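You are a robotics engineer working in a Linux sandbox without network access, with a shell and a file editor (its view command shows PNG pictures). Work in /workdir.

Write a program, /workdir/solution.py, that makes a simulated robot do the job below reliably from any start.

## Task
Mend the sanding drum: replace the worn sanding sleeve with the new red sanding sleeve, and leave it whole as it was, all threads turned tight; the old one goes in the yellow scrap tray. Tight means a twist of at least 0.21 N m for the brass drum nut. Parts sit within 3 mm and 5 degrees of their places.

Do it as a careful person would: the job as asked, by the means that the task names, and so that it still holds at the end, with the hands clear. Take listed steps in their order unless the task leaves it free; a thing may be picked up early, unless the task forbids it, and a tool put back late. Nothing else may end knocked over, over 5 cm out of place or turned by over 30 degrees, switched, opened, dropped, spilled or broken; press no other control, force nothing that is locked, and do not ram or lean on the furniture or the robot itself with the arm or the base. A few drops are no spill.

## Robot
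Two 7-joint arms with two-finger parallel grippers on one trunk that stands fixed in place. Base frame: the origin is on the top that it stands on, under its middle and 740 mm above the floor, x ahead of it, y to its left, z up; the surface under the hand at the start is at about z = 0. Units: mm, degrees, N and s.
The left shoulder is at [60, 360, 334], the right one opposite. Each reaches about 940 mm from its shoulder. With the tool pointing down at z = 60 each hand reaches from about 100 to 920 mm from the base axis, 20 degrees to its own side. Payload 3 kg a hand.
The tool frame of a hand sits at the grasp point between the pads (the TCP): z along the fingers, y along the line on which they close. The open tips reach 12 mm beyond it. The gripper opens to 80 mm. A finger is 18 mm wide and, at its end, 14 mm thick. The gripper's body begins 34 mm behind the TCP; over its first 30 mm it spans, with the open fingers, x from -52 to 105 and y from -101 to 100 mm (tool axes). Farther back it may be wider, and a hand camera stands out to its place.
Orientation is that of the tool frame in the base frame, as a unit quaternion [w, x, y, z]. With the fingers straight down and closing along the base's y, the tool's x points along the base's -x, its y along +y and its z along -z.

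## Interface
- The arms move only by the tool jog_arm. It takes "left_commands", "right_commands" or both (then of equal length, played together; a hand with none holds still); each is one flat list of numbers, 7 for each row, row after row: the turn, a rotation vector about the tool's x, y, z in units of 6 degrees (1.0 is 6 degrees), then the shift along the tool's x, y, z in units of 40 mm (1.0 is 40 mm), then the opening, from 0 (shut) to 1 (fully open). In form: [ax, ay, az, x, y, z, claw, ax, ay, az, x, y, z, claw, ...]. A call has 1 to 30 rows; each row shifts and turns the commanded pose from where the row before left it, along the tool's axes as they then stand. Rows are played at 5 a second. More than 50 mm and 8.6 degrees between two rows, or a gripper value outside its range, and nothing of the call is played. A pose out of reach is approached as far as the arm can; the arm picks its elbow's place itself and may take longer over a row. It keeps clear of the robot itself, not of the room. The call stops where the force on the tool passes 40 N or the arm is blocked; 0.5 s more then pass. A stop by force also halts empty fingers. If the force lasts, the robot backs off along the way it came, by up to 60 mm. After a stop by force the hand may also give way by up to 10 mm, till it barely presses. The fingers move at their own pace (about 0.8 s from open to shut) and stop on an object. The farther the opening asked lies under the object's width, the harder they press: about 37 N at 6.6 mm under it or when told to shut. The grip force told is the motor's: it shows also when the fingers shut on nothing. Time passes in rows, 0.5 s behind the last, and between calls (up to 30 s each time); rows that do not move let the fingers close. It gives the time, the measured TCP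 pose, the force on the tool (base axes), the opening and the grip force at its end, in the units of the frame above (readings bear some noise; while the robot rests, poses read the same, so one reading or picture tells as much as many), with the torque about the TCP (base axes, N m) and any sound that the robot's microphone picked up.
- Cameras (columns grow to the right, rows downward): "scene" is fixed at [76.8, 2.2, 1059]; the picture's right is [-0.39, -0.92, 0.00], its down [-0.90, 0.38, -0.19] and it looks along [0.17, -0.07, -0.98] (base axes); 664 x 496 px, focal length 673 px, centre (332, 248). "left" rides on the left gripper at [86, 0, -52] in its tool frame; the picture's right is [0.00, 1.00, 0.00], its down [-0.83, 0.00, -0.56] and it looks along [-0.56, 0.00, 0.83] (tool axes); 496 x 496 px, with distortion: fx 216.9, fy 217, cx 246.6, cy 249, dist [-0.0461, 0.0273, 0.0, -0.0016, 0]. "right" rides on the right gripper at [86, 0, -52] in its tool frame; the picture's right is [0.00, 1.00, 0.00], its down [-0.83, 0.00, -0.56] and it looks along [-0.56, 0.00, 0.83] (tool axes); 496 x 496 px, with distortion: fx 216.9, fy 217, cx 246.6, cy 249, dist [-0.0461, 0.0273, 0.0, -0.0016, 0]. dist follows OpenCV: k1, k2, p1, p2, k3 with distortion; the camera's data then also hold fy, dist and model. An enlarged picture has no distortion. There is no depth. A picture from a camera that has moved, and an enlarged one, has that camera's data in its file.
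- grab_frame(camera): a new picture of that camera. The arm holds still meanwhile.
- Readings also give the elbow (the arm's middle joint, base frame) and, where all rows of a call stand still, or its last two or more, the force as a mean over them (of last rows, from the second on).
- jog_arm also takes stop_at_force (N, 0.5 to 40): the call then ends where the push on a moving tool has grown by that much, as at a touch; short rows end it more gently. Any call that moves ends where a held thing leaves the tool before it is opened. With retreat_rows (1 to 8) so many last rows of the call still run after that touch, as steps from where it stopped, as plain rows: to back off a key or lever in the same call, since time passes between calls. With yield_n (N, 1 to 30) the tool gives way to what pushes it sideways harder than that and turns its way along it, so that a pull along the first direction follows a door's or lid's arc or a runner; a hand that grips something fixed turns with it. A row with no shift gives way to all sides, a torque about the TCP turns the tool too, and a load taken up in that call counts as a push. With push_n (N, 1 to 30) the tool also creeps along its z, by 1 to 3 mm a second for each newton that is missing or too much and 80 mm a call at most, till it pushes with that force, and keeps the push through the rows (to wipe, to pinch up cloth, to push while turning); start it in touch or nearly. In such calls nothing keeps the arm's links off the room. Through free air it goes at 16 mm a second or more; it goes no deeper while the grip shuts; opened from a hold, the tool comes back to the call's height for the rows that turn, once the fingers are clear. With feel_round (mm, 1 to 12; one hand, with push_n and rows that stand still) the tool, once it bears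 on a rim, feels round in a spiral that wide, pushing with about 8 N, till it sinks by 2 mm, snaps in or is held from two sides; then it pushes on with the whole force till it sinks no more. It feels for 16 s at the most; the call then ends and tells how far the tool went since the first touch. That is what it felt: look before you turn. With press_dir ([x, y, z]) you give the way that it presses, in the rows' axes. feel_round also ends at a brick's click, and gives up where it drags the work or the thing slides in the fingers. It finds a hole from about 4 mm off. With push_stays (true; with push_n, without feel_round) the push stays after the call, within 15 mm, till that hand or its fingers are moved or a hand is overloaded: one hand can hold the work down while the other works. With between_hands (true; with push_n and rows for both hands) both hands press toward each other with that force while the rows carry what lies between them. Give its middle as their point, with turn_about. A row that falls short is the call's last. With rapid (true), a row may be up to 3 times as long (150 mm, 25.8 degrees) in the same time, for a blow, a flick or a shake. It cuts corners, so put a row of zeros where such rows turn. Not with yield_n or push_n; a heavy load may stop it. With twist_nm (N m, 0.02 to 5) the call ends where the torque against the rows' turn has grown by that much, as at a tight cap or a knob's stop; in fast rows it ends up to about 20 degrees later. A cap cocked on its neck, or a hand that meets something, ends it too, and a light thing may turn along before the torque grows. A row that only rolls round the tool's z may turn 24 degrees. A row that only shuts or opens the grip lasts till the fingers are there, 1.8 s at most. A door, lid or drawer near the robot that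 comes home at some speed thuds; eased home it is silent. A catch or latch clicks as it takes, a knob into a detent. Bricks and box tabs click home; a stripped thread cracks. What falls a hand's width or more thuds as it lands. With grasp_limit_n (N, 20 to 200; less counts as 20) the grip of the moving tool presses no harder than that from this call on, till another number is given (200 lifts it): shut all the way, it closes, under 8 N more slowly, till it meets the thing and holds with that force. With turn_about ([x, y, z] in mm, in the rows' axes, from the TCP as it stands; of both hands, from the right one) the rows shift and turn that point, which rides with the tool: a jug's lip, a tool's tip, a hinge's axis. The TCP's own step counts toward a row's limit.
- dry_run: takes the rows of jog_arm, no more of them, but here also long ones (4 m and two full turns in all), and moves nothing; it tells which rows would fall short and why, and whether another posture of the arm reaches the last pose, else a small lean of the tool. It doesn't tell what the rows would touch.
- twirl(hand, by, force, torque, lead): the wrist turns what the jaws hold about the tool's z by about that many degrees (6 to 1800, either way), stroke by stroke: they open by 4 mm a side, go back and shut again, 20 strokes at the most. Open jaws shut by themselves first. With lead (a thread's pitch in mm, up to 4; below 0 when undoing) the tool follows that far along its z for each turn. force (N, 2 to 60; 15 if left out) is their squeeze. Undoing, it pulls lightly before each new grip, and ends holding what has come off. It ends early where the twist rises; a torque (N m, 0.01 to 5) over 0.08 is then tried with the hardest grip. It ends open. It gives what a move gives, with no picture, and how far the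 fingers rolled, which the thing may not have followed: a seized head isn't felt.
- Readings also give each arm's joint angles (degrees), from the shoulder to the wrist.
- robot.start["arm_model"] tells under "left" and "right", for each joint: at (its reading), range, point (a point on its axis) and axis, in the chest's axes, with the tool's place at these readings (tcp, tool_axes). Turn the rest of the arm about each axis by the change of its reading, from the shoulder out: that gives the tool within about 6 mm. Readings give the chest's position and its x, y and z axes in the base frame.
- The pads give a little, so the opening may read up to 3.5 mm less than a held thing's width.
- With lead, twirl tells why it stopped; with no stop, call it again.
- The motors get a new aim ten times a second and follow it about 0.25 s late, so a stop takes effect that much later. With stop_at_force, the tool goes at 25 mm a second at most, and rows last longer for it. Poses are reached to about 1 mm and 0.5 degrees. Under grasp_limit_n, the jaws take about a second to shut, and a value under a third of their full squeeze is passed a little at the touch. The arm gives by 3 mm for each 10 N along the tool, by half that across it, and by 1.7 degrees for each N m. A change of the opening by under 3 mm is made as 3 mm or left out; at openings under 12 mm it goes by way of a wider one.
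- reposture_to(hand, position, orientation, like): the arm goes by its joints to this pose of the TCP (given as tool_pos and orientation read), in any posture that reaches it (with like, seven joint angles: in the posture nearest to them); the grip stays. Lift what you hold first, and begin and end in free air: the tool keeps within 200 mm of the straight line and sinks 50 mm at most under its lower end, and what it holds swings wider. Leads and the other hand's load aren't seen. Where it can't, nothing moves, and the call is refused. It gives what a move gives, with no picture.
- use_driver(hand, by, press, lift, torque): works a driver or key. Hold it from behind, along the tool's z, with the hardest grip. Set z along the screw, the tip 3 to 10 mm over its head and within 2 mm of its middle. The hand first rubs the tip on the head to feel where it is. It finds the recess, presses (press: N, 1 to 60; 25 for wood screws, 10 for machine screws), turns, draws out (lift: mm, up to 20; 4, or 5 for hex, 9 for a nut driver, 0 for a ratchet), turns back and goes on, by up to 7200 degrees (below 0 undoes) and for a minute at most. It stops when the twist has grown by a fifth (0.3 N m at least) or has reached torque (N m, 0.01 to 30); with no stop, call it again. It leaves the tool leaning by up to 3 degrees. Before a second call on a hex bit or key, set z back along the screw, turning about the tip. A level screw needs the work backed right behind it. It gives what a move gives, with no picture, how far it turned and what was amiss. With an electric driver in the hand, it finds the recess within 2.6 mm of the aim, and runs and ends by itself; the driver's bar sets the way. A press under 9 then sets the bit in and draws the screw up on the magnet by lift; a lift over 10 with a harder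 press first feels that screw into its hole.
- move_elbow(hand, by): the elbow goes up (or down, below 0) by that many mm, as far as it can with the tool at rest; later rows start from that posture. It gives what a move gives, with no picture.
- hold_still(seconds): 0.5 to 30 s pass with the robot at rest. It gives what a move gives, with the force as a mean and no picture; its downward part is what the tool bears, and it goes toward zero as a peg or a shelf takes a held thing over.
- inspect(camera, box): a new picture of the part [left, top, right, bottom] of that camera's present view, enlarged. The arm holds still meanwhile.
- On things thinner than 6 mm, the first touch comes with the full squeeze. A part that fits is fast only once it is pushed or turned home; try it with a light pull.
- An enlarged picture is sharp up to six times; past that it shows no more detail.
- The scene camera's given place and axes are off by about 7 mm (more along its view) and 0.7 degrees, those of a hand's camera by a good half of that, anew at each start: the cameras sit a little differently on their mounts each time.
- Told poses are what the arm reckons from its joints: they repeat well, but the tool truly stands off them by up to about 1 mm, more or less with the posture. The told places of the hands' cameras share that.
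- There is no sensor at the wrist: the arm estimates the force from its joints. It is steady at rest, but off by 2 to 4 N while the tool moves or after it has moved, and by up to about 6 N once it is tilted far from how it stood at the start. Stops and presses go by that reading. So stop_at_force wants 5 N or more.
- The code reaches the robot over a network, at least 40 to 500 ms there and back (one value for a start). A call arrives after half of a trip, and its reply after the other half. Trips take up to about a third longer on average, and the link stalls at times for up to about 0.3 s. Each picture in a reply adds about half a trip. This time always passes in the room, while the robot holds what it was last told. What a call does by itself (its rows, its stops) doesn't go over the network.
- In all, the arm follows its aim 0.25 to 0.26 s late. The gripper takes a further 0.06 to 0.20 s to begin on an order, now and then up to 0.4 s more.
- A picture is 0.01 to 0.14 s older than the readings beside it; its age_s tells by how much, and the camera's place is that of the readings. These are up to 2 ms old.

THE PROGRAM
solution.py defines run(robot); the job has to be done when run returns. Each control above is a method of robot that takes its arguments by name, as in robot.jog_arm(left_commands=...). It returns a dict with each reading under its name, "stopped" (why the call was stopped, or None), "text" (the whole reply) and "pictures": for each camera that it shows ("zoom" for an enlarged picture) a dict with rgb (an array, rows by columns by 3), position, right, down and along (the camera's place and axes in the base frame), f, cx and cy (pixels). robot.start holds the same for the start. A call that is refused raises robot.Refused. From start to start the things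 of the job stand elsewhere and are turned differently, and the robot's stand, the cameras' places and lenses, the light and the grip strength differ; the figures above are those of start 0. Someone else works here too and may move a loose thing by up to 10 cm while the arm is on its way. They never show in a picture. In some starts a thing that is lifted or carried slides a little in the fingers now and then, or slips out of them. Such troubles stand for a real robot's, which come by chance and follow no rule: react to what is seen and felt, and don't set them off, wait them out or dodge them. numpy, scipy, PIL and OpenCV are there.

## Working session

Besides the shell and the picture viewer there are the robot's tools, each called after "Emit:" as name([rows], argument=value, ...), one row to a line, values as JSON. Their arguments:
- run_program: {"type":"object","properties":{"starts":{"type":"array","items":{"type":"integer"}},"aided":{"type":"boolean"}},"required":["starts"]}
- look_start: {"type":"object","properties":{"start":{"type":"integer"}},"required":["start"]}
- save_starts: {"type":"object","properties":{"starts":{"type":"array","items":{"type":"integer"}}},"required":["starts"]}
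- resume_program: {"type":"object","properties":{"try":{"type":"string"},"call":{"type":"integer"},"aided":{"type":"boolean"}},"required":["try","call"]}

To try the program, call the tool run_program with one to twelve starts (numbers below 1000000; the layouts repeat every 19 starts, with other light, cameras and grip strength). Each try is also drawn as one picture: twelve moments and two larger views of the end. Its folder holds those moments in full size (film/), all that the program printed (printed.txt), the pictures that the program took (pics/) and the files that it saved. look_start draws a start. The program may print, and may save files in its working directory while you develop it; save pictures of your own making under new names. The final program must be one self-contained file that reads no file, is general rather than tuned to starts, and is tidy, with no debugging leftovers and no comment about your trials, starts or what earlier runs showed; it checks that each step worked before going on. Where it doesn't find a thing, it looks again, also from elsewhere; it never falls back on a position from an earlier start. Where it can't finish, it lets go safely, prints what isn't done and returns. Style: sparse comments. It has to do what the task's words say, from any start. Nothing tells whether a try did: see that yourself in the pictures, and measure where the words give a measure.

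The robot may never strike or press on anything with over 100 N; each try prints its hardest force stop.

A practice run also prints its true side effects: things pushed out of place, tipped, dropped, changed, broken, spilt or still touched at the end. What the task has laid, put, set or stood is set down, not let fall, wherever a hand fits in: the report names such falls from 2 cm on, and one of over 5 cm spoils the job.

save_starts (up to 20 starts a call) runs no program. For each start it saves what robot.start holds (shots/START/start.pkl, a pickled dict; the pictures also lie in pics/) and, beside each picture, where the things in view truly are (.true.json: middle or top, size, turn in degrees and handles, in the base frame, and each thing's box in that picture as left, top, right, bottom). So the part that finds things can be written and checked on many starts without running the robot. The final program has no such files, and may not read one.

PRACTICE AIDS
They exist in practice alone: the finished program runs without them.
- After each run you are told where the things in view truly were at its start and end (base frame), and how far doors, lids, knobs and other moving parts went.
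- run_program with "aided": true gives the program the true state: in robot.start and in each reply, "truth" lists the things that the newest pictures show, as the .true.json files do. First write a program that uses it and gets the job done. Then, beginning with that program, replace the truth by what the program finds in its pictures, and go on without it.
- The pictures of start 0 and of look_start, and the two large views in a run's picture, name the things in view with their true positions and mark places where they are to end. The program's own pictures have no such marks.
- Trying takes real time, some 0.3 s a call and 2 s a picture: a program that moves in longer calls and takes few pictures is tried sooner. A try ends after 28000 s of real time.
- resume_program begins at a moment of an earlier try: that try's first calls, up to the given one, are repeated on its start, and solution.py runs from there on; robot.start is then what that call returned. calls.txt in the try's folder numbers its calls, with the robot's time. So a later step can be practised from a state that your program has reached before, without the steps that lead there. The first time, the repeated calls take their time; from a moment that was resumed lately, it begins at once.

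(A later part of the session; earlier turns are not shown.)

```bash
cd /workdir; ls; ls runs | tail; ls runs/012_start0; wc -l dev/a_base.py dev/b_vision.py dev/c_arm.py dev/d_job.py
```

```text
dev
pics
runs
shots
solution.py
start0
010_start25
010_start28
010_start30
010_start32
010_start34
010_start36
010_start37
011_start24
012_start0
012_start7
calls.txt
data.pkl
film
film.png
log.txt
pics
printed.txt
solution.py
  183 dev/a_base.py
  340 dev/b_vision.py
  206 dev/c_arm.py
  589 dev/d_job.py
 1318 total
```

```bash
cd /workdir; cat dev/a_base.py dev/b_vision.py
```

```text
"""Replaces the worn sleeve of a sanding drum that stands in a vice."""
import math
from dataclasses import dataclass
from itertools import product

import cv2
import numpy as np
from scipy import ndimage
from scipy.optimize import least_squares
from scipy.spatial.transform import Rotation

UP = np.array([0.0, 0.0, 1.0])

# Sizes of the kit in mm; heights are above the bench.
BOARD_Z, CORE_Z, STUD_Z = 12.0, 111.0, 141.0
TRAY_FLOOR_Z, TRAY_RIM_Z, TRAY_HALF = 16.0, 42.0, 65.0
PITCH = 1.25
# The vice as blocks: offset from the drum (taken both ways), half sizes, height.
VICE = ((0, (80, 50), 22), (0, (32, 39), 52), (68, (38, 7), 40), (72, (8, 17), 46), (100, (4, 36), 38))
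TIGHTENING_NM = 0.4
FRAME_PX = 496


class Trouble(Exception):
    """A step that did not work."""


class Slipped(Trouble):
    """The held part has left the fingers."""


@dataclass(frozen=True)
class Part:
    """A round part; depths are measured from its top face."""
    name: str
    colour: str
    cylinders: tuple  # radius, upper depth, lower depth
    bores: tuple = ()  # radius, depth
    seat_z: float = 0.0  # of the top face when the part is on the drum
    grip_depth: float = 0.0

    @property
    def radius(self):
        return max(c[0] for c in self.cylinders)

    @property
    def height(self):
        return max(c[2] for c in self.cylinders)

    @property
    def reversible(self):
        return len(self.cylinders) == 1


TUBE = ((27.0, 0, 50),), ((25.0, 0), (25.0, 50))
NUT = Part("nut", "brass", ((14.6, 0, 12), (9.0, 12, 17)), ((4.2, 0), (4.2, 17)), 140.0, 3.5)
WASHER = Part("washer", "steel", ((10.5, 0, 9), (27.0, 9, 12)), ((4.3, 0), (4.3, 12)), 123.0, -3.8)
WORN = Part("worn sleeve", "tan", *TUBE, 110.0, 0.0)
RED = Part("red sleeve", "red", *TUBE, 110.0, 3.0)
BLUE = Part("blue sleeve", "blue", *TUBE)
CORE = Part("core", "black", ((4.0, 0.8, 31), (24.7, 31, 81), (27.0, 81, 84)), (), STUD_Z)


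def drum_with(parts):
    """The drum as one shape, with these parts in their places."""
    cylinders, bores = [], []
    for part in (CORE, *parts):
        depth = STUD_Z - part.seat_z
        cylinders += [(r, a + depth, b + depth) for r, a, b in part.cylinders]
        bores += [(r, a + depth) for r, a in part.bores[:1] if r > 10]
    return Part("drum", "", tuple(cylinders), tuple(bores), STUD_Z)


def unit(v):
    return np.asarray(v, float) / np.linalg.norm(v)


def distance(a, b):
    return float(np.linalg.norm(np.subtract(a, b)))


def angle(a, b):
    return math.degrees(math.acos(np.clip(a @ b, -1, 1)))


def turn(degrees):
    return Rotation.from_rotvec(degrees, degrees=True).as_matrix()


def rotvec(rot):
    return Rotation.from_matrix(rot).as_rotvec(degrees=True)


def swing(a, b):
    """The shortest rotation that takes direction a to direction b."""
    normal = np.cross(a, b)
    if np.linalg.norm(normal) < 1e-9:
        normal = np.cross(a, [1.0, 0.3, 0.1])
    return turn(unit(normal) * angle(a, b))


def down(yaw):
    return turn([0, 0, yaw]) @ np.diag([-1.0, 1.0, -1.0])


def at(xy, z):
    return np.array([xy[0], xy[1], z], float)


@dataclass
class Pose:
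    """Where a round part is: the middle of its top face and its axis."""
    top: np.ndarray
    axis: np.ndarray

    @property
    def tilt(self):
        return angle(self.axis, UP)

    def middle(self, part):
        return self.top - self.axis * part.height / 2

    def reversed(self, part):
        return Pose(self.top - self.axis * part.height, -self.axis)

    def moved(self, pos, rot):
        return Pose(pos + rot @ self.top, rot @ self.axis)

    def seen_from(self, pos, rot):
        return Pose(rot.T @ (self.top - pos), rot.T @ self.axis)


def upright(xy, z):
    return Pose(at(xy, z), UP)


def material(part, pose, inset=0.0, count=16):
    """Points on the rims of a part, or that far inside them."""
    t = np.arange(count) * 2 * math.pi / count
    rings = [np.column_stack([(r - inset) * np.cos(t), (r - inset) * np.sin(t), np.full(count, -depth)])
             for r, a, b in part.cylinders for depth in np.linspace(a + inset, b - inset, 3)]
    return np.vstack(rings) @ swing(UP, pose.axis).T + pose.top


def lowest(part, pose):
    return material(part, pose)[:, 2].min()


@dataclass
class Block:
    """A rectangle on the bench."""
    middle: np.ndarray
    yaw: float
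    half: np.ndarray

    def outside(self, points):
        local = (points[..., :2] - self.middle) @ turn([0, 0, self.yaw])[:2, :2]
        return signed_distance(*np.moveaxis(np.abs(local) - self.half, -1, 0))


def signed_distance(a, b):
    """The distance to a shape that is bounded by two distances at right angles."""
    return np.hypot(np.maximum(a, 0), np.maximum(b, 0)) + np.minimum(np.maximum(a, b), 0)


def box_points(x, y, z, spacing):
    axes = [np.linspace(lo, hi, math.ceil((hi - lo) / spacing) + 1) for lo, hi in (x, y, z)]
    points = np.stack(np.meshgrid(*axes), -1).reshape(-1, 3)
    return points[((points == points.min(0)) | (points == points.max(0))).any(1)]


def finger_boxes(opening):
    half = opening / 2
    boxes = [box_points((-9, 9), (half, half + 14), (-10, 12), 8),
             box_points((-10, 10), (half + 4, half + 36), (-34, -10), 12)]
    return boxes + [box * [1, -1, 1] for box in boxes]


HAND_BODY = np.vstack([box_points((-52, 36), (-101, 101), (-110, -34), 20),
                       box_points((36, 105), (-22, 22), (-80, -34), 15),
                       box_points((-50, 50), (-50, 50), (-260, -110), 30)])


# Hue from, hue to (degrees), least and most saturation.
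COLOURS = {"red": (-14, 18, 0.42, 1), "blue": (198, 232, 0.45, 1), "brass": (28, 64, 0.42, 1),
           "yellow": (34, 62, 0.48, 1), "tan": (12, 95, 0.07, 0.44), "steel": (-60, 300, 0, 0.12),
           "green": (95, 222, 0.06, 0.45)}


def colour_mask(rgb, colour):
    hue, saturation, value = cv2.split(cv2.cvtColor(rgb.astype(np.float32) / 255, cv2.COLOR_RGB2HSV))
    hue = (hue + 60) % 360 - 60
    first, last, least, most = COLOURS[colour]
    bright = value > (0.24 if colour == "steel" else 0.03)
    return bright & (hue >= first) & (hue <= last) & (saturation >= least) & (saturation <= most)


@dataclass
class Mount:
    """Where a camera sits in its tool frame."""
    eye: np.ndarray
    axes: np.ndarray

    @classmethod
    def told(cls, picture, pos, rot):
        axes = np.column_stack([picture[k] for k in ("right", "down", "along")])
        return cls(rot.T @ (picture["position"] - pos), rot.T @ axes)

    def nudged(self, values):
        return Mount(self.eye + values[:3], turn(values[3:6]) @ self.axes)


class View:
    """A pinhole picture from a hand camera."""

    def __init__(self, picture, pos, rot, opening, mount):
        self.rgb = np.asarray(picture["rgb"], np.uint8)
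        self.smooth = cv2.GaussianBlur(self.rgb.astype(np.float32), (0, 0), 1.1)
        self.f, self.centre = picture["f"], np.array([picture["cx"], picture["cy"]])
        self.pos, self.rot = pos, rot
        self.set_mount(mount)
        self.blind = np.zeros(self.rgb.shape[:2], np.uint8)
        for box in finger_boxes(opening):
            self.cover(box @ rot.T + pos)

    def set_mount(self, mount):
        self.eye, self.axes = self.pos + self.rot @ mount.eye, self.rot @ mount.axes

    def cover(self, points):
        pixels = np.clip(self.project(points), -5000, 5000).astype(np.int32)
        cv2.fillConvexPoly(self.blind, cv2.convexHull(pixels), 1)

    def project(self, points):
        local = (points - self.eye) @ self.axes
        return self.centre + self.f * local[..., :2] / np.maximum(local[..., 2:], 1.0)

    def scale(self, point):
        return self.f / max((point - self.eye) @ self.axes[:, 2], 1.0)

    def on_plane(self, pixels, z):
        rays = np.concatenate([(pixels - self.centre) / self.f, np.ones_like(pixels[..., :1])], -1) @ self.axes.T
        return self.eye + rays * (z - self.eye[2]) / np.minimum(rays[..., 2:], -1e-3)

    def pick(self, image, pixels, outside=0):
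        size = np.array(image.shape[1::-1])
        index = np.round(pixels).astype(int)
        inside = ((index >= 0) & (index < size)).all(-1)
        index = np.clip(index, 0, size - 1)
        return np.where(inside, image[index[..., 1], index[..., 0]], outside)

    def mask(self, colour):
        return colour_mask(self.smooth, colour)

    def shows(self, pixels):
        return self.pick(self.blind, pixels, 1) == 0


def behind(points, eye, radius, upper, lower):
    """Which points a cylinder about the z axis hides from the eye."""
    ray = eye - points
    a = (ray[:, :2] ** 2).sum(1) + 1e-9
    b = (ray[:, :2] * points[:, :2]).sum(1) / a
    square = b * b - ((points[:, :2] ** 2).sum(1) - radius ** 2) / a
    half = np.sqrt(np.maximum(square, 0))
    slab = np.sort((np.array([[-upper], [-lower]]) - points[:, 2]) / (ray[:, 2] + 1e-9), axis=0)
    return (square > 0) & (np.maximum(np.maximum(-b - half, slab[0]), 0) < np.minimum(half - b, slab[1]))


def outline(part, pose, view, spacing):
    """Points on the edges that the camera should see, and their normals in the picture."""
    frame = swing(UP, pose.axis)
    eye = frame.T @ (view.eye - pose.top)
    points, tangents = [], []
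    circles = [(r, depth) for r, *depths in part.cylinders for depth in depths] + list(part.bores)
    for r, depth in circles:
        t = np.linspace(0, 2 * math.pi, max(20, int(2 * math.pi * r / spacing)), endpoint=False)
        points.append(np.column_stack([r * np.cos(t), r * np.sin(t), np.full(len(t), -depth)]))
        tangents.append(np.column_stack([-np.sin(t), np.cos(t), 0 * t]))
    for r, upper, lower in part.cylinders:
        if np.hypot(*eye[:2]) > r:
            depths = np.arange(upper + 1, lower - 0.5, spacing)
            for side in (-1, 1):
                t = math.atan2(eye[1], eye[0]) + side * math.acos(r / np.hypot(*eye[:2]))
                points.append([r * math.cos(t), r * math.sin(t), 0] - depths[:, None] * UP)
                tangents.append(np.tile(UP, (len(depths), 1)))
    points, tangents = np.vstack(points), np.vstack(tangents)
    seen = ~np.any([behind(points, eye, r - 0.05, a + 0.05, b - 0.05) for r, a, b in part.cylinders], axis=0)
    points = points[seen] @ frame.T + pose.top
    pixels = view.project(points)
    along = view.project(points + 0.1 * tangents[seen] @ frame.T) - pixels
    normals = along[:, ::-1] * [1, -1] / (np.linalg.norm(along, axis=1, keepdims=True) + 1e-9)
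    return points, pixels, normals


def match_edges(part, pose, view, reach):
    """For each outline point in sight: the point, its normal, the edge found and its weight."""
    points, pixels, normals = outline(part, pose, view, 1.5)
    shown = view.shows(pixels)
    points, pixels, normals = points[shown], pixels[shown], normals[shown]
    if not len(points):
        return points, normals, pixels, np.zeros(0)
    span = max(2.5, reach * view.scale(pose.top))
    steps = np.arange(-math.ceil(span) - 2, math.ceil(span) + 3)
    profile = 0
    for shift in (-2, 0, 2):
        line = (pixels + shift * normals[:, ::-1] * [1, -1])[:, None] + steps[:, None] * normals[:, None]
        profile = profile + cv2.remap(view.smooth, line.astype(np.float32), None, cv2.INTER_LINEAR,
                                      borderMode=cv2.BORDER_REPLICATE) / 3
    contrast = np.linalg.norm(np.gradient(np.log(profile + 25), axis=1), axis=2)
    before, here, after = contrast[:, :-2], contrast[:, 1:-1], contrast[:, 2:]
    merit = (here >= before) * (here > after) * here / (here + 0.06) * np.exp(-(steps[1:-1] / span) ** 2)
    row, best = np.arange(len(points)), merit.argmax(1)
    a, b, c = before[row, best], here[row, best], after[row, best]
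    offset = steps[1:-1][best] + np.clip(0.5 * (c - a) / np.maximum(2 * b - a - c, 1e-6), -0.5, 0.5)
    weight = np.clip((b - 0.012) / 0.025, 0, 1) * (merit[row, best] > 0)
    return points, normals, pixels + offset[:, None] * normals, weight


def misfit(view, points, normals, edges):
    """Distances in mm between outline points and their edges."""
    if not len(points):
        return np.zeros(0)
    return ((view.project(points) - edges) * normals).sum(1) / view.scale(points.mean(0))


def fit(part, pose, view, free, reaches):
    """Moves a pose till its outline lies on the edges; a and b are its two tilts."""
    slots = ["xyzab".index(k) for k in free]
    for reach in reaches:
        points, normals, edges, weight = match_edges(part, pose, view, reach)
        pivot, frame = pose.middle(part), swing(UP, pose.axis)

        def motion(values):
            full = np.zeros(5)
            full[slots] = values
            rot = turn(frame[:, :2] @ full[3:])
            return pivot + full[:3] - rot @ pivot, rot

        def residuals(values):
            shift, rot = motion(values)
            return np.concatenate([0.02 * values, weight * misfit(view, points @ rot.T + shift, normals, edges)])

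        values = least_squares(residuals, np.zeros(len(slots)), loss="cauchy", f_scale=reach / 3, max_nfev=6).x
        pose = pose.moved(*motion(values))
    return pose


@dataclass
class Sighting:
    pose: Pose
    share: float  # of the outline that the picture bears out
    merit: float


def judge(part, pose, view):
    points, normals, edges, weight = match_edges(part, pose, view, 0.6)
    limit = max(0.5, 1.0 / view.scale(pose.top))
    found = (weight / (1 + (misfit(view, points, normals, edges) / limit) ** 4)).sum()
    share = found / max(len(points), 0.5 * len(outline(part, pose, view, 1.5)[0]))
    if part.colour:
        pixels = view.project(material(part, pose, 1.2))
        pixels = pixels[view.shows(pixels)]
        coloured = view.pick(view.mask(part.colour), pixels).sum() / max(len(pixels), 1)
        share *= min(1.0, (0.8 if part.colour == "steel" else 0.3) + coloured * 1.2)
    return Sighting(pose, share, found * share)


class Scanner:
    """Slides a part's outline over a coarse copy of a picture."""

    def __init__(self, part, view, near, coarseness):
        self.part, self.view = part, view
        self.shrink = min(1.0, 1 / (coarseness * view.scale(near)))
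        small = cv2.resize(view.rgb, None, fx=self.shrink, fy=self.shrink, interpolation=cv2.INTER_AREA)
        gy, gx = np.gradient(np.log(cv2.GaussianBlur(small.astype(np.float32), (0, 0), 0.6) + 25), axis=(0, 1))
        maps = []
        for t in np.arange(8) * math.pi / 8:
            across = np.linalg.norm(gx * math.cos(t) + gy * math.sin(t), axis=2)
            along = np.linalg.norm(gy * math.cos(t) - gx * math.sin(t), axis=2)
            edge = np.maximum(across - along, 0)
            edge = edge / (edge + 0.04)
            maps.append((edge + cv2.dilate(edge, np.ones((3, 3)))) / 2)
        colour = colour_mask(small, part.colour) if part.colour else np.zeros(small.shape[:2])
        self.maps = np.array(maps + [colour], np.float32)
        self.maps[:, cv2.resize(view.blind, small.shape[1::-1]) > 0] = 0.3
        self.maps = np.pad(self.maps, ((0, 0), (1, 1), (1, 1)), constant_values=0.3)

    def best_shift(self, pose, span):
        part, view = self.part, self.view
        _, pixels, normals = outline(part, pose, view, 4.0)
        middle = pose.middle(part)
        scale = view.scale(middle)
        reach = math.ceil(span * scale * self.shrink)
        steps = np.arange(-reach, reach + 1)

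        def mean(layers, pixels):
            u, v = np.round((pixels + 0.5) * self.shrink + 0.5).astype(int).T
            rows = np.clip(v[:, None] + steps, 0, self.maps.shape[1] - 1)
            columns = np.clip(u[:, None] + steps, 0, self.maps.shape[2] - 1)
            return self.maps[np.reshape(layers, (-1, 1, 1)), rows[:, :, None], columns[:, None, :]].mean(0)

        score = mean(np.round(np.arctan2(normals[:, 1], normals[:, 0]) * 8 / math.pi).astype(int) % 8, pixels)
        if part.colour:
            rim = view.project(material(part, pose, -4.0)).astype(np.float32)
            inside = mean(8, view.project(material(part, pose, 1.5, 8)))
            score += (0.1 if part.colour == "steel" else 0.5) * (inside - mean(8, cv2.convexHull(rim)[:, 0]))
        row, column = np.unravel_index(score.argmax(), score.shape)
        shift = view.axes[:, :2] @ [steps[column], steps[row]] / (scale * self.shrink)
        return float(score.max()), Pose(pose.top + shift, pose.axis)


def search(part, view, guesses, span, free="xyzab", tries=4):
    """The best fit of a part within span mm of any of the guessed poses."""
    coarseness = 1.6 if part.reversible else 1.0
    scanner = Scanner(part, view, guesses[0].top, coarseness)
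    ranked = sorted((scanner.best_shift(guess, span) for guess in guesses), key=lambda hit: -hit[0])
    reaches = [r for r in (4, 3, 3, 2, 2, 1.2, 0.8, 0.6, 0.6) if r <= 2.5 * coarseness]
    sightings = [judge(part, fit(part, pose, view, free, reaches), view) for _, pose in ranked[:tries]]
    best = max(sightings, key=lambda s: s.merit)
    step = 1.5 * distance(best.pose.top, view.eye) / part.radius
    rivals = along_sight(best.pose, view, (-step, step)) if "z" in free else []
    if "a" in free and not part.reversible:
        _, upper, lower = max(part.cylinders)
        rivals.append(Pose(best.pose.top - best.pose.axis * (upper + lower), -best.pose.axis))
    sightings += [judge(part, fit(part, pose, view, free, (1, 0.8, 0.6, 0.6)), view) for pose in rivals]
    return max(sightings, key=lambda s: s.merit)


def along_sight(pose, view, depths):
    return [Pose(pose.top + depth * unit(pose.top - view.eye), pose.axis) for depth in depths]


def calibrate(mount, shape, sightings):
    """The true mount and the place of an upright shape, from several views of it."""
    matches = []
    for view, pose in sightings:
        points, normals, edges, weight = match_edges(shape, pose, view, 0.6)
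        matches.append((view, points - pose.top, normals, edges, 6 * weight / np.linalg.norm(weight)))

    def residuals(values):
        out = [values[:3] / 8, values[3:6] / 0.4]
        for view, points, normals, edges, weight in matches:
            view.set_mount(mount.nudged(values))
            out.append(weight * misfit(view, points + at(values[6:], shape.seat_z), normals, edges))
        return np.concatenate(out)

    values = least_squares(residuals, np.concatenate([np.zeros(6), sightings[0][1].top[:2]])).x
    return mount.nudged(values), values[6:]


def axes_for(part, step):
    """Directions for a part's axis, about step degrees apart."""
    axes = []
    for tilt in range(0, 91 if part.reversible else 181, step):
        count = max(1, round(360 * math.sin(math.radians(tilt)) / step))
        headings = np.arange(count // 2 if part.reversible and tilt == 90 else count) * 360 / count
        axes += [turn([0, 0, heading]) @ turn([0, tilt, 0]) @ UP for heading in headings]
    return axes


def resting(part, xy, axis, floor):
    pose = Pose(at(xy, 0) + axis * part.height / 2, axis)
    return Pose(pose.top + UP * (floor - lowest(part, pose)), axis)


def candidates(part, view, shapes, count):
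    """The likeliest places in a wide picture, for a part lying like one of the given poses."""
    scanner = Scanner(part, view, view.on_plane(view.centre * [1, 0.6], 0), 1.3)
    hits = []
    for x in range(110, 470, 50):
        for y in range(-475, 500, 50):
            for shape in shapes:
                guess = Pose(shape.top + [x, y, 0], shape.axis)
                middle = guess.middle(part)
                if view.shows(view.project(middle)) and view.scale(middle) > 0.3:
                    score, pose = scanner.best_shift(guess, 27)
                    hits.append((score, view.on_plane(view.project(pose.middle(part)), middle[2])))
    places = []
    for _, place in sorted(hits, key=lambda hit: -hit[0]):
        if len(places) < count and all(distance(place[:2], other[:2]) > 30 for other in places):
            places.append(place)
    return places


MAP_GRID = np.stack(np.meshgrid(np.arange(60, 520, 2.0), np.arange(-560, 560, 2.0), indexing="ij"), -1)


def top_view(view, image, z):
    """A picture laid flat on the plane at height z."""
    pixels = view.project(np.dstack([MAP_GRID, np.full(MAP_GRID.shape[:2], z)]))
    return view.pick(image, pixels) * view.shows(pixels)


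def patches(mask):
    """The connected patches of a top view as rectangles, the largest first."""
    labels, count = ndimage.label(ndimage.binary_opening(mask, iterations=2))
    sizes = ndimage.sum(mask, labels, range(1, count + 1))
    rectangles = [cv2.minAreaRect(MAP_GRID[labels == i + 1].astype(np.float32)) for i in np.argsort(-sizes)[:5]]
    return [Block(np.array(middle), yaw, np.array(size) / 2 + 1) for middle, size, yaw in rectangles]


def find_board(views):
    mask = np.any([top_view(view, view.mask("green"), BOARD_Z) for view in views], axis=0)
    return next((b for b in patches(mask) if 100 < b.half.min() < 150 and b.half.max() > 200), None)


def find_tray(views):
    for view in views:
        for block in patches(top_view(view, view.mask("yellow"), TRAY_RIM_Z - 8)):
            if np.abs(block.half - TRAY_HALF).max() < 11:
                return Block(block.middle, block.yaw, np.full(2, TRAY_HALF))
    return None


def vice_yaw(views, drum):
    """The heading of the vice's plate, which is bluer than the board."""
    near = np.linalg.norm(MAP_GRID - drum, axis=2) < 100
    blue = np.max([top_view(view, np.log((view.smooth[..., 2] + 10) / (view.smooth[..., 0] + 10)) + 2, 22)[near]
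                   for view in views], axis=0)
    blue = np.clip(blue, *np.percentile(blue, [35, 80]))
    return max(range(0, 180, 2), key=lambda yaw: blue[Block(drum, yaw, VICE[0][1]).outside(MAP_GRID[near]) < 0].mean())
```

```bash
cd /workdir; cat dev/c_arm.py; cat dev/hook2.py; cat dev/build.sh
```

```text
class Arm:
    def __init__(self, robot, side, state):
        self.robot, self.side, self.state = robot, side, state
        self.sign = 1 if side == "left" else -1
        self.shoulder = np.array(state["arm_model"][side]["point"][0][:2])
        self.aim = self.pos, self.rot
        self.opening = min(self.width, 80.0)
        self.mount = self.lens = None
        self.part = self.held = None  # what the hand holds, and its pose in the tool frame

    def reading(self, name):
        return self.state[f"{self.side}_{name}"]

    @property
    def pos(self):
        return np.array(self.reading("tool_pos"), float)

    @property
    def rot(self):
        w, x, y, z = self.reading("orientation")
        return Rotation.from_quat([x, y, z, w]).as_matrix()

    @property
    def width(self):
        return self.reading("gripper_width")

    @property
    def load(self):
        return self.held.moved(self.pos, self.rot)

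    def call(self, name, **args):
        reply = getattr(self.robot, name)(**args)
        self.state.update(reply)
        return reply

    def picture(self, box):
        picture = self.call("inspect", camera=self.side, box=[int(v) for v in box])["pictures"]["zoom"]
        self.mount = self.mount or Mount.told(picture, self.pos, self.rot)
        return View(picture, self.pos, self.rot, self.width, self.mount)

    def wide(self):
        view = self.picture([0, 0, FRAME_PX, FRAME_PX])
        self.lens = view.f, view.centre
        return view

    def zoom(self, point, half):
        """An enlarged picture of what lies within half mm of a point."""
        f, centre = self.lens
        local = (self.rot.T @ (point - self.pos) - self.mount.eye) @ self.mount.axes
        depth = max(local[2], 30.0)
        size = int(np.clip(half * f * np.linalg.norm(local) / depth ** 2, FRAME_PX / 12, FRAME_PX / 2))
        middle = np.clip(centre + f * local[:2] / depth, size, FRAME_PX - size).astype(int)
        return self.picture([*middle - size, *middle + size])

    def reach(self, pos):
        return distance(pos[:2], self.shoulder)

    def easy_yaw(self, pos):
        """The yaw at which the last joint is in the middle of its range."""
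        dx, dy = pos[:2] - self.shoulder
        return math.degrees(math.atan2(dy, dx)) - 45 * self.sign

    def split(self, pos, rot):
        """An orientation as a lean and a yaw that the last joint allows."""
        lean = swing(-UP, rot[:, 2])
        flat = lean.T @ rot
        middle = self.easy_yaw(pos)
        yaw = math.degrees(math.atan2(-flat[1, 0], -flat[0, 0]))
        return rotvec(lean), middle + (yaw - middle + 180) % 360 - 180

    def wrist_turn(self, pos, rot):
        return abs(self.split(pos, rot)[1] - self.easy_yaw(pos))

    def between(self, poses, step, swivel=7.5):
        """Poses in short steps along a chain of poses."""
        out = [poses[0]]
        for (start, start_rot), (goal, goal_rot) in zip(poses, poses[1:]):
            (lean0, yaw0), (lean1, yaw1) = self.split(start, start_rot), self.split(goal, goal_rot)
            count = math.ceil(max(1, distance(goal, start) / step, (distance(lean1, lean0) + abs(yaw1 - yaw0)) / swivel))
            out += [(start + t * (goal - start), turn(lean0 + t * (lean1 - lean0)) @ down(yaw0 + t * (yaw1 - yaw0)))
                    for t in np.arange(1, count + 1) / count]
        return out

    def commands(self, poses):
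        claw = min(max(self.opening / 80, 0.0), 1.0)
        rows = [[*rotvec(rot.T @ next_rot) / 6, *rot.T @ (next_pos - pos) / 40, claw]
                for (pos, rot), (next_pos, next_rot) in zip(poses, poses[1:])]
        return {f"{self.side}_commands": [float(v) for row in rows for v in row]}

    def can_follow(self, poses):
        try:
            reply = self.robot.dry_run(**self.commands(self.between([self.aim, *poses], 110, 28)))
        except self.robot.Refused:
            return False
        return "fall short" not in reply["text"]

    def follow(self, poses, step=45.0, **options):
        """Moves through the poses; gives the reason if the arm was stopped."""
        poses = self.between([self.aim, *poses], step)
        for first in range(0, len(poses) - 1, 30):
            chunk = poses[first:first + 31]
            stopped = self.call("jog_arm", **self.commands(chunk), **options)["stopped"]
            # Rows start from the commanded pose, which the readings only scatter about.
            pos, rot = chunk[-1]
            trust = 1.0 if stopped or distance(pos, self.pos) > 2.5 else 0.3
            self.aim = pos + trust * (self.pos - pos), turn(trust * rotvec(self.rot @ rot.T)) @ rot
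            if self.part and ("left the tool" in (stopped or "") or self.width < 10):
                raise Slipped(f"the {self.part.name} slipped out of the fingers")
            if stopped:
                return stopped
        return None

    def move(self, pos, rot=None, step=45.0, **options):
        return self.follow([(pos, self.aim[1] if rot is None else rot)], step, **options)

    def shift(self, by, step=45.0, **options):
        return self.move(self.aim[0] + by, None, step, **options)

    def is_at(self, pos, rot):
        return distance(self.pos, pos) < 4 and np.linalg.norm(rotvec(self.rot.T @ rot)) < 3

    def jaws(self, opening, **options):
        self.opening = opening
        self.call("jog_arm", **self.commands([self.aim, self.aim]), **options)

    def release(self, opening):
        self.part = self.held = None
        self.jaws(min(opening, 80.0))

    def reposture(self, pos, rot):
        x, y, z, w = Rotation.from_matrix(rot).as_quat()
        self.call("reposture_to", hand=self.side, position=[float(v) for v in pos],
                  orientation=[float(v) for v in (w, x, y, z)])
        self.aim = self.pos, self.rot

    def twirl(self, by, torque):
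        reply = self.call("twirl", hand=self.side, by=by, force=20, torque=torque, lead=math.copysign(PITCH, by))
        self.aim = self.pos, self.rot
        self.opening = self.width
        return reply["text"]


def part_gap(points, part, pose):
    offset = points - pose.top
    depth = -offset @ pose.axis
    out = np.linalg.norm(offset + depth[:, None] * pose.axis, axis=1)
    return min(signed_distance(out - r, np.maximum(upper - depth, depth - lower)).min()
               for r, upper, lower in part.cylinders)


class Bench:
    """Where the things were last seen, and how much room they leave."""
    DRUM_HULL = Part("drum", "", ((27.0, 0, STUD_Z),))

    def __init__(self):
        self.board = self.tray = self.drum = self.vice_yaw = None
        self.mounted = [WORN, WASHER, NUT]
        self.loose = {}

    @property
    def mapped(self):
        return self.vice_yaw is not None

    def drum_shape(self, without=None):
        return drum_with(part for part in self.mounted if part != without)

    def could_hold(self, part, pose):
        """Whether a part can lie like that: on the bench, on the vice or on the drum."""
        middle = pose.middle(part)
        aside = distance(middle[:2], self.drum) if self.mapped else math.inf
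        ceiling = 145 if aside < 45 else 65 if aside < 130 else 45
        elsewhere = all(distance(middle, place.middle(other)) > 12 or other.radius != part.radius
                        for other, place in self.loose.items() if other != part)
        return -14 < lowest(part, pose) < ceiling and elsewhere

    def pose(self, part):
        return upright(self.drum, part.seat_z) if part in self.mounted else self.loose[part]

    def floor(self, points):
        return np.where(self.tray.outside(points) < 0, TRAY_FLOOR_Z, BOARD_Z * (self.board.outside(points) < 0))

    def vice_gap(self, points):
        along = turn([0, 0, self.vice_yaw])[:2, 0]
        return min(signed_distance(Block(self.drum + side * along, self.vice_yaw, half).outside(points),
                                   points[:, 2] - height).min()
                   for offset, half, height in VICE for side in {offset, -offset})

    def gap(self, points, ignore=None):
        """The least distance from the points to anything that stands on the bench."""
        back = self.board.middle[0] + self.board.half.min()
        leaflet = 0.92 * (back + 10 + 0.42 * points[:, 2] - points[:, 0])
        rim = signed_distance(np.abs(self.tray.outside(points) + 4) - 4, points[:, 2] - TRAY_RIM_Z)
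        drum = part_gap(points, self.drum_shape(ignore), upright(self.drum, STUD_Z))
        return min(leaflet.min(), rim.min(), self.vice_gap(points), drum,
                   *(part_gap(points, part, pose) for part, pose in self.loose.items() if part != ignore))

    def hand_gap(self, pos, rot, opening, ignore=None):
        """The room round a hand; below zero if it would touch the floor."""
        body = HAND_BODY @ rot.T + pos
        points = np.vstack([body, np.vstack(finger_boxes(opening)) @ rot.T + pos])
        headroom = points[:, 2] - self.floor(points)
        if headroom.min() < 0.5 or headroom[:len(body)].min() < 4:
            return -99.0
        return min(self.gap(points, ignore), part_gap(body, self.DRUM_HULL, upright(self.drum, STUD_Z)))




import pickle, time, traceback, sys
np.set_printoptions(precision=1, suppress=True, linewidth=200)
_LOG = open('log.txt', 'w')
DATA, TRUTH, CUR = [], {}, {'depth': 0}
NAMES = {'nut': 'brass drum nut', 'washer': 'drum washer', 'worn sleeve': 'worn sanding sleeve', 'red sleeve': 'new red sanding sleeve', 'blue sleeve': 'blue sanding sleeve'}
def log(*a):
    _LOG.write(' '.join(str(np.round(x, 1) + 0) if isinstance(x, np.ndarray) else f'{x:.2f}' if isinstance(x, float) else str(x) for x in a) + '\n'); _LOG.flush()
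def note_truth(r):
    for x in r.get('truth') or []:
        if 'centre' in x: TRUTH[x['name']] = x
def brief():
    return ' '.join(f"{k}{[int(v) for v in TRUTH[n]['centre']]}t{TRUTH[n]['tilt']}".replace(' ', '') for k, n in zip('NWOR', NAMES.values()) if n in TRUTH)
_call = Arm.call
def call(self, name, **args):
    r = _call(self, name, **args)
    note_truth(r); CUR['n'] = CUR.get('n', 0) + 1
    extra = {k: v for k, v in args.items() if 'commands' not in k and k != 'hand'}
    lines = [l for l in r['text'].split('\n') if l and not l.startswith(('left', 'right', 'chest', 'time'))]
    if name == 'inspect':
        pic = dict(r['pictures']['zoom'])
        pic['rgb'] = cv2.imencode('.jpg', pic['rgb'], [cv2.IMWRITE_JPEG_QUALITY, 97])[1]
        tag = '<'.join(f.name for f in traceback.extract_stack()[-2:-7:-1] if f.name not in ('picture', 'wrapped', 'call', '<genexpr>'))
        DATA.append(dict(side=self.side, pos=self.pos, rot=self.rot, pic=pic, truth=dict(TRUTH), width=self.width, tag=tag, eye=self.mount and (self.mount.eye, self.mount.axes)))
    else:
        log(f"  @{self.state['time']:.0f}", self.side[0], name[:5], *[f'{k[:9]}={v}' for k, v in extra.items()], 'p', self.pos, 'F', np.array(self.reading('force')), 'w', self.width, 'ff', self.reading('finger_force'), brief(), '|'.join(lines)[:110 if name != 'twirl' else 300])
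    return r
Arm.call = call
_follow = Arm.follow
def follow(self, poses, step=45.0, **o):
    s = _follow(self, poses, step, **o)
    if not s: CUR.setdefault('land', []).append(self.pos - poses[-1][0])
    return s
Arm.follow = follow
_can = Arm.can_follow
def can_follow(self, poses):
    ok = _can(self, poses); CUR['dry'] = CUR.get('dry', 0) + 1
    return ok
Arm.can_follow = can_follow
_search = search
def search(part, view, guesses, span, free='xyzab', tries=4):
    s = _search(part, view, guesses, span, free, tries)
    t = TRUTH.get(NAMES.get(part.name))
    err = ['err', s.pose.middle(part) - t['centre'], 'truetilt', t['tilt']] if t else []
    DATA[-1].setdefault('fits', []).append((part.name, part.cylinders, part.bores, s.pose.top, s.pose.axis, s.share, [(g.top, g.axis) for g in guesses], span, free, tries))
    log('  S', len(DATA) - 1, traceback.extract_stack()[-2].name, part.name, 'share', float(s.share), 'top', s.pose.top, 'tilt', round(s.pose.tilt, 1), *err)
    return s
def trace(name):
    f = getattr(Mender, name)
    def wrapped(self, *a, **k):
        log('>', name, *[getattr(x, 'name', getattr(x, 'side', '')) for x in a[:2]], 'n', CUR.get('n'), 'dry', CUR.get('dry'))
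        try: r = f(self, *a, **k)
        except Exception as e:
            if not getattr(e, 'told', 0): log('!', name, type(e).__name__, e); e.told = 1
            raise
        if name == 'calibrate': log('  CAL', r, a[0].mount.eye, self.bench.drum, brief())
        if name == 'plan_grasp': log('  PLAN', r[0].side, 'lean/yaw', *r[0].split(r[2][-1][0], r[1].rot), 'axis', r[1].axis, 'depth', float(r[1].depth), 'open', r[1].opening, 'route', len(r[2]))
        return r
    setattr(Mender, name, wrapped)
for _n in ('survey', 'calibrate', 'transfer', 'find', 'plan_grasp', 'lift', 'set_down', 'install', 'line_up', 'hand_over', 'after_slip', 'look_at_tray'): trace(_n)
_run = run
def run(robot):
    note_truth(robot.start)
    try: _run(robot)
    except Exception:
        log('! CRASH', traceback.format_exc()); print(traceback.format_exc()[-600:])
    finally:
        log('LAND', np.std(CUR.get('land', [[0, 0, 0]]), 0) * 10, 'x0.1mm; cpu', time.process_time(), 'pics', len(DATA))
        pickle.dump(DATA, open('data.pkl', 'wb'))
#!/bin/bash
cd /workdir; cat dev/a_base.py dev/b_vision.py dev/c_arm.py dev/d_job.py "$@" > solution.py; python3 -c "import ast;ast.parse(open('solution.py').read())" && wc -l solution.py
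```

```bash
cd /workdir; sed -n 1,300p dev/d_job.py
```

```text
SURE = 0.62  # the share of an outline from which a fit is believed
STANDOFF = 45.0


@dataclass
class Grasp:
    rot: np.ndarray
    axis: np.ndarray  # of the gripped end of the part, in the tool frame
    depth: float
    width: float
    opening: float

    def on(self, part, pose):
        planned = self.rot @ self.axis
        end = pose if pose.axis @ planned > 0 else pose.reversed(part)
        return end.top - end.axis * self.depth, swing(planned, end.axis) @ self.rot


class Worker:
    """Moves the arms about the bench and finds things on it."""

    def __init__(self, robot):
        state = dict(robot.start)
        self.arms = [Arm(robot, side, state) for side in ("left", "right")]
        self.bench = Bench()
        self.last_seen = {}

    def other(self, arm):
        return self.arms[arm is self.arms[0]]

    def handiest(self, place):
        return sorted(self.arms, key=lambda arm: abs(arm.reach(place) - 490))

    def route(self, arm, pos, rot, then=()):
        """A way over the drum to a pose that the arm can follow, or None."""
        start, start_rot = arm.aim
        carried = np.vstack([HAND_BODY, *finger_boxes(80)] + ([material(arm.part, arm.held)] if arm.part else []))
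        height = STUD_Z + 22 - min((carried @ r[2]).min() for _, r in arm.between([arm.aim, (pos, rot)], 1000, 20))
        rise, over = (at(start, max(start[2], height)), start_rot), (at(pos, max(pos[2], height)), rot)
        hub = at((310, 0), max(height, 230))
        for middle in ([], [(hub, start_rot), (hub, rot)]):
            route = [rise, *middle, over, (pos, rot)]
            clear = not self.bench.mapped or all(self.bench.hand_gap(p, r, arm.width, arm.part) > -8
                                                 for p, r in arm.between(route, 60, 30)[1:])
            if clear and arm.can_follow([*route, *then]):
                return route
        return None

    def travel(self, arm, route):
        if not route:
            raise Trouble(f"the {arm.side} arm has no way to where it is needed")
        stopped = arm.follow(route, 30 if arm.part else 45)
        if stopped or not arm.is_at(*route[-1]):
            raise Trouble(f"the {arm.side} arm was held up on its way")

    def go(self, arm, pos, rot):
        self.rest(self.other(arm))
        self.travel(arm, self.route(arm, pos, rot))

    def rest(self, arm):
        pos, rot = np.array([470.0, 360 * arm.sign, 400]), down(0)
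        if arm.is_at(pos, rot):
            return
        try:
            self.travel(arm, self.route(arm, pos, rot))
        except Slipped:
            raise
        except Trouble:
            arm.move(at(arm.pos, max(arm.pos[2], 280)), step=10, stop_at_force=15)
            arm.reposture(pos, rot)

    def tour(self, arms, near=None):
        """Wide pictures from one viewpoint after another."""
        stops = []
        if near is not None:
            pos = at((np.clip(near[0], 240, 360), near[1]), 300)
            stops += [(arms[0], pos, arms[0].easy_yaw(pos) + offset) for offset in (0, 100, -100)]
        stops += [(arm, (260, 35 + 165 * arm.sign, 400), 0) for arm in arms]
        stops += [(arm, (310, -60 * arm.sign, 380), -90 * arm.sign) for arm in arms]
        stops += [(arm, (380, 170 * arm.sign, 400), -170 * arm.sign) for arm in arms]
        for arm, pos, yaw in stops:
            self.rest(self.other(arm))
            route = self.route(arm, np.array(pos, float), down(yaw))
            if route:
                self.travel(arm, route)
                yield arm, arm.wide()

    def survey(self):
        bench, views = self.bench, []
        for arm, view in self.tour(self.arms):
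            views.append(view)
            bench.board = find_board(views)
            bench.tray = bench.tray or find_tray([view])
            if bench.drum is None:
                self.spot_drum(arm, view)
            for part in (RED, BLUE):
                if part not in bench.loose and len(views) > 1:
                    self.spot(arm, view, part)
            if len(views) > 1 and bench.board and bench.tray and bench.drum is not None and RED in bench.loose:
                bench.vice_yaw = vice_yaw(views, bench.drum)
                return
        raise Trouble("the board, the drum, the tray or the red sleeve is not to be seen")

    def spot_drum(self, arm, view):
        shape = self.bench.drum_shape()
        for place in candidates(shape, view, [upright((0, 0), STUD_Z)], 5):
            close = arm.zoom(place, 75)
            seen = search(shape, close, along_sight(upright(place, STUD_Z), close, (-10, 0, 10)), 20, "xyz")
            if seen.share > SURE and abs(seen.pose.top[2] - STUD_Z) < 20:
                self.bench.drum = seen.pose.top[:2]
                return True
        return False

    def spot(self, arm, view, part):
        """Looks closely at the likely places in a wide picture, however the part may lie there."""
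        bench, sightings, examined = self.bench, [], []

        def examine(place, floors, span):
            close = arm.zoom(place, part.radius + span + 22)
            guesses = []
            for axis in axes_for(part, 15 if part.reversible else 20):
                for floor in floors:
                    height = resting(part, place, axis, floor).middle(part)[2]
                    guesses.append(resting(part, close.on_plane(close.project(place), height), axis, floor))
            seen = search(part, close, guesses, span, tries=10)
            if seen.share > SURE and bench.could_hold(part, seen.pose):
                sightings.append(seen)
            return any(s.share > 0.8 for s in sightings)

        def places():
            for axes in ([UP], axes_for(part, 30)):
                for place in candidates(part, view, [resting(part, (0, 0), axis, 10) for axis in axes], 3):
                    if all(distance(place[:2], other[:2]) > 15 for other in examined):
                        examined.append(place)
                        yield place, (10, 40), 18
                if bench.mapped and axes[-1] is UP:
                    yield at(bench.drum, 125), (60, 90, 111, 130), 35

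        any(examine(*place) for place in places())
        if sightings:
            self.note(part, max(sightings, key=lambda s: s.share).pose)
        return bool(sightings)

    def note(self, part, pose):
        self.bench.loose[part] = pose.reversed(part) if part.reversible and pose.tilt > 90 else pose
        self.last_seen[part] = pose.top

    def find(self, part):
        near = self.last_seen[part]
        self.bench.loose.pop(part, None)
        if not any(self.spot(arm, view, part) for arm, view in self.tour(self.handiest(near), near)):
            raise Trouble(f"the {part.name} is not to be found")

    def look(self, arm, part, pose):
        """Measures a loose part near where it is expected; None if it is not there."""
        view = arm.zoom(pose.middle(part), part.radius + 28)
        seen = search(part, view, along_sight(pose, view, (-8, 0, 8)), 14)
        if seen.share < SURE:
            return None
        pose, floor = seen.pose, self.bench.floor(seen.pose.top)
        if min(pose.tilt, 180 - pose.tilt) < 4 and abs(lowest(part, pose) - floor) < 4:
            level = resting(part, pose.middle(part), UP * np.sign(pose.axis[2]), floor)
            pose = fit(part, level, view, "xy", (2, 1, 0.6))
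        self.note(part, pose)
        return pose

    def look_at_drum(self, arm):
        """Measures the drum anew; False if it had been moved."""
        bench = self.bench
        before = bench.drum
        view = arm.zoom(at(before, 105), 65)
        if arm.part:
            view.cover(material(arm.part, arm.load))
        seen = search(bench.drum_shape(), view, [upright(before, STUD_Z)], 12, "xy")
        if seen.share > SURE:
            bench.drum = seen.pose.top[:2]
            return distance(before, bench.drum) < 3
        for looker, view in self.tour([arm], before):
            if self.spot_drum(looker, view):
                bench.vice_yaw = vice_yaw([view], bench.drum)
                return False
        raise Trouble("the drum is not to be found")

    def look_at_tray(self, arm):
        for _ in range(4):
            before = self.bench.tray
            rot = down(arm.easy_yaw(before.middle))
            self.go(arm, at(before.middle, 260) - 45 * rot[:, 0], rot)
            tray = find_tray([arm.wide()]) or next(filter(None, (find_tray([v]) for _, v in self.tour([arm]))), None)
            if not tray:
                break
            self.bench.tray = tray
            if distance(tray.middle, before.middle) < 7:
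                return
        raise Trouble("the tray is not to be found")

    def calibrate(self, arm):
        """Finds how the hand's camera really sits, from views round the drum."""
        shape, sightings = self.bench.drum_shape(), []
        for offset, aside, z in ((0, 70, 215), (-90, 0, 185), (90, 0, 185), (90, -30, 270)):
            for _ in range(3):
                drum = self.bench.drum
                rot = down(arm.easy_yaw(drum) + offset)
                self.go(arm, at(drum, z) - aside * rot[:, 0], rot)
                view = arm.zoom(at(drum, 105), 75)
                seen = search(shape, view, along_sight(upright(drum, STUD_Z), view, (-14, -7, 0, 7, 14)), 25, "xyz")
                if seen.share > SURE:
                    sightings.append((view, seen.pose))
                    break
                sightings.clear()
                any(self.spot_drum(arm, wide) for _, wide in self.tour([arm], drum))
        if len(sightings) < 4:
            return False
        arm.mount, self.bench.drum = calibrate(arm.mount, shape, sightings)
        return all(judge(shape, upright(self.bench.drum, STUD_Z), view).share > SURE for view, _ in sightings)


class Mender(Worker):
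    """Picks parts up, puts them where they belong and checks that they got there."""

    def grasps(self, arm, part, pose, inverted, pitch):
        """Grasps at this pitch to the part's axis, each with its room, the best first."""
        found = []
        for end in (pose, pose.reversed(part)) if part.reversible else (pose.reversed(part) if inverted else pose,):
            width = 2 * (part.radius if inverted else part.cylinders[0][0])
            depth = part.height - 13.5 if inverted else part.grip_depth
            depth += 7 * math.sin(math.radians(pitch)) ** 2 * part.reversible
            frame = turn([0, 0, math.degrees(math.atan2(end.axis[1], end.axis[0]))]) @ turn([0, end.tilt, 0])
            for spin, lean in product(range(0, 360, 15), {pitch, -pitch}):
                rot = frame @ down(spin) @ turn([0, lean, 0])
                wrist = arm.wrist_turn(end.top, rot)
                if rot[2, 2] > -0.5 or wrist > 150:
                    continue
                options = []
                for back in (0, 2, 4, 6):
                    pos = end.top - end.axis * (depth - back)
                    if part_gap(np.vstack(finger_boxes(width + 3)) @ rot.T + pos, part, pose) < 0.6:
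                        continue
                    for slack in (22, 10):
                        room = min(self.bench.hand_gap(pos - out * rot[:, 2], rot, width + slack, part)
                                   for out in (0, STANDOFF))
                        cost = wrist / 30 + 2 * back - min(room, 12) - slack / 3
                        options.append((cost, room, Grasp(rot, rot.T @ end.axis, depth - back, width, width + slack)))
                    if options[-1][1] > -99:
                        break
                found += sorted(options, key=lambda o: (o[1] < 1.5, o[0]))[:1]
        return [option[1:] for option in sorted(found, key=lambda o: o[0])]

    def plan_grasp(self, part, pose, arms, blocked):
        ways = [(False, pitch) for pitch in range(0, 91, 15)] + [(True, 0), (True, 15), (True, 30)] * (not part.reversible)
        for (least, most), way, arm in product(((1.5, math.inf), (-8, 1.5)), ways, arms):
            if not 300 < arm.reach(pose.top) < 850:
                continue
            for room, grasp in self.grasps(arm, part, pose, *way):
                if not least <= room < most or any(np.linalg.norm(rotvec(r.T @ grasp.rot)) < 35 for r in blocked):
                    continue
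                pos, rot = grasp.on(part, pose)
                self.rest(self.other(arm))
                route = self.route(arm, pos - STANDOFF * rot[:, 2], rot, [(pos, rot), (pos + 90 * UP, rot)])
                if route:
                    return arm, grasp, route
        raise Trouble(f"no hand can get at the {part.name}")

    def recheck(self, arm, part, pose):
        """The part's pose if it is still about where it was, else None."""
        if part in self.bench.mounted:
            return self.bench.pose(part) if self.look_at_drum(arm) else None
        seen = self.look(arm, part, pose)
        if seen is None:
            del self.bench.loose[part]
        elif distance(seen.middle(part), pose.middle(part)) < 6 and angle(seen.axis, pose.axis) < 8:
            return seen
        return None

    def close_in(self, arm, part, pose, grasp):
        """Takes the open fingers the last stretch to the part; False if something is in the way."""
        pos, rot = grasp.on(part, pose)
        arm.move(pos - 36 * rot[:, 2], rot)
        arm.move(pos, rot, step=4, stop_at_force=8)
        if distance(arm.pos, pos) > 2.5:
            arm.move(pos, rot, step=2, stop_at_force=10)
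        return distance(arm.pos, pos) <= 2.5

    def grip(self, arm, part, pose, grasp):
        """Shuts the fingers; the sleeves are soft and bind on the core when squeezed."""
        arm.jaws(grasp.width - 1.5 if part is RED else 0, grasp_limit_n=22 if part.reversible else 200)
        arm.call("hold_still", seconds=0.5)
        if not -7 < arm.width - grasp.width < 3:
            return False
        end = pose.reversed(part) if part.reversible and pose.axis @ arm.rot @ grasp.axis < 0 else pose
        arm.part, arm.held = part, end.seen_from(arm.pos, arm.rot)
        return True

    def take(self, part, prefer=None):
        bench, blocked = self.bench, []
        for _ in range(8):
            if part not in bench.mounted and part not in bench.loose:
                self.find(part)
            pose = bench.pose(part)
            arms = sorted(self.handiest(pose.top), key=lambda a: a is not prefer)
```

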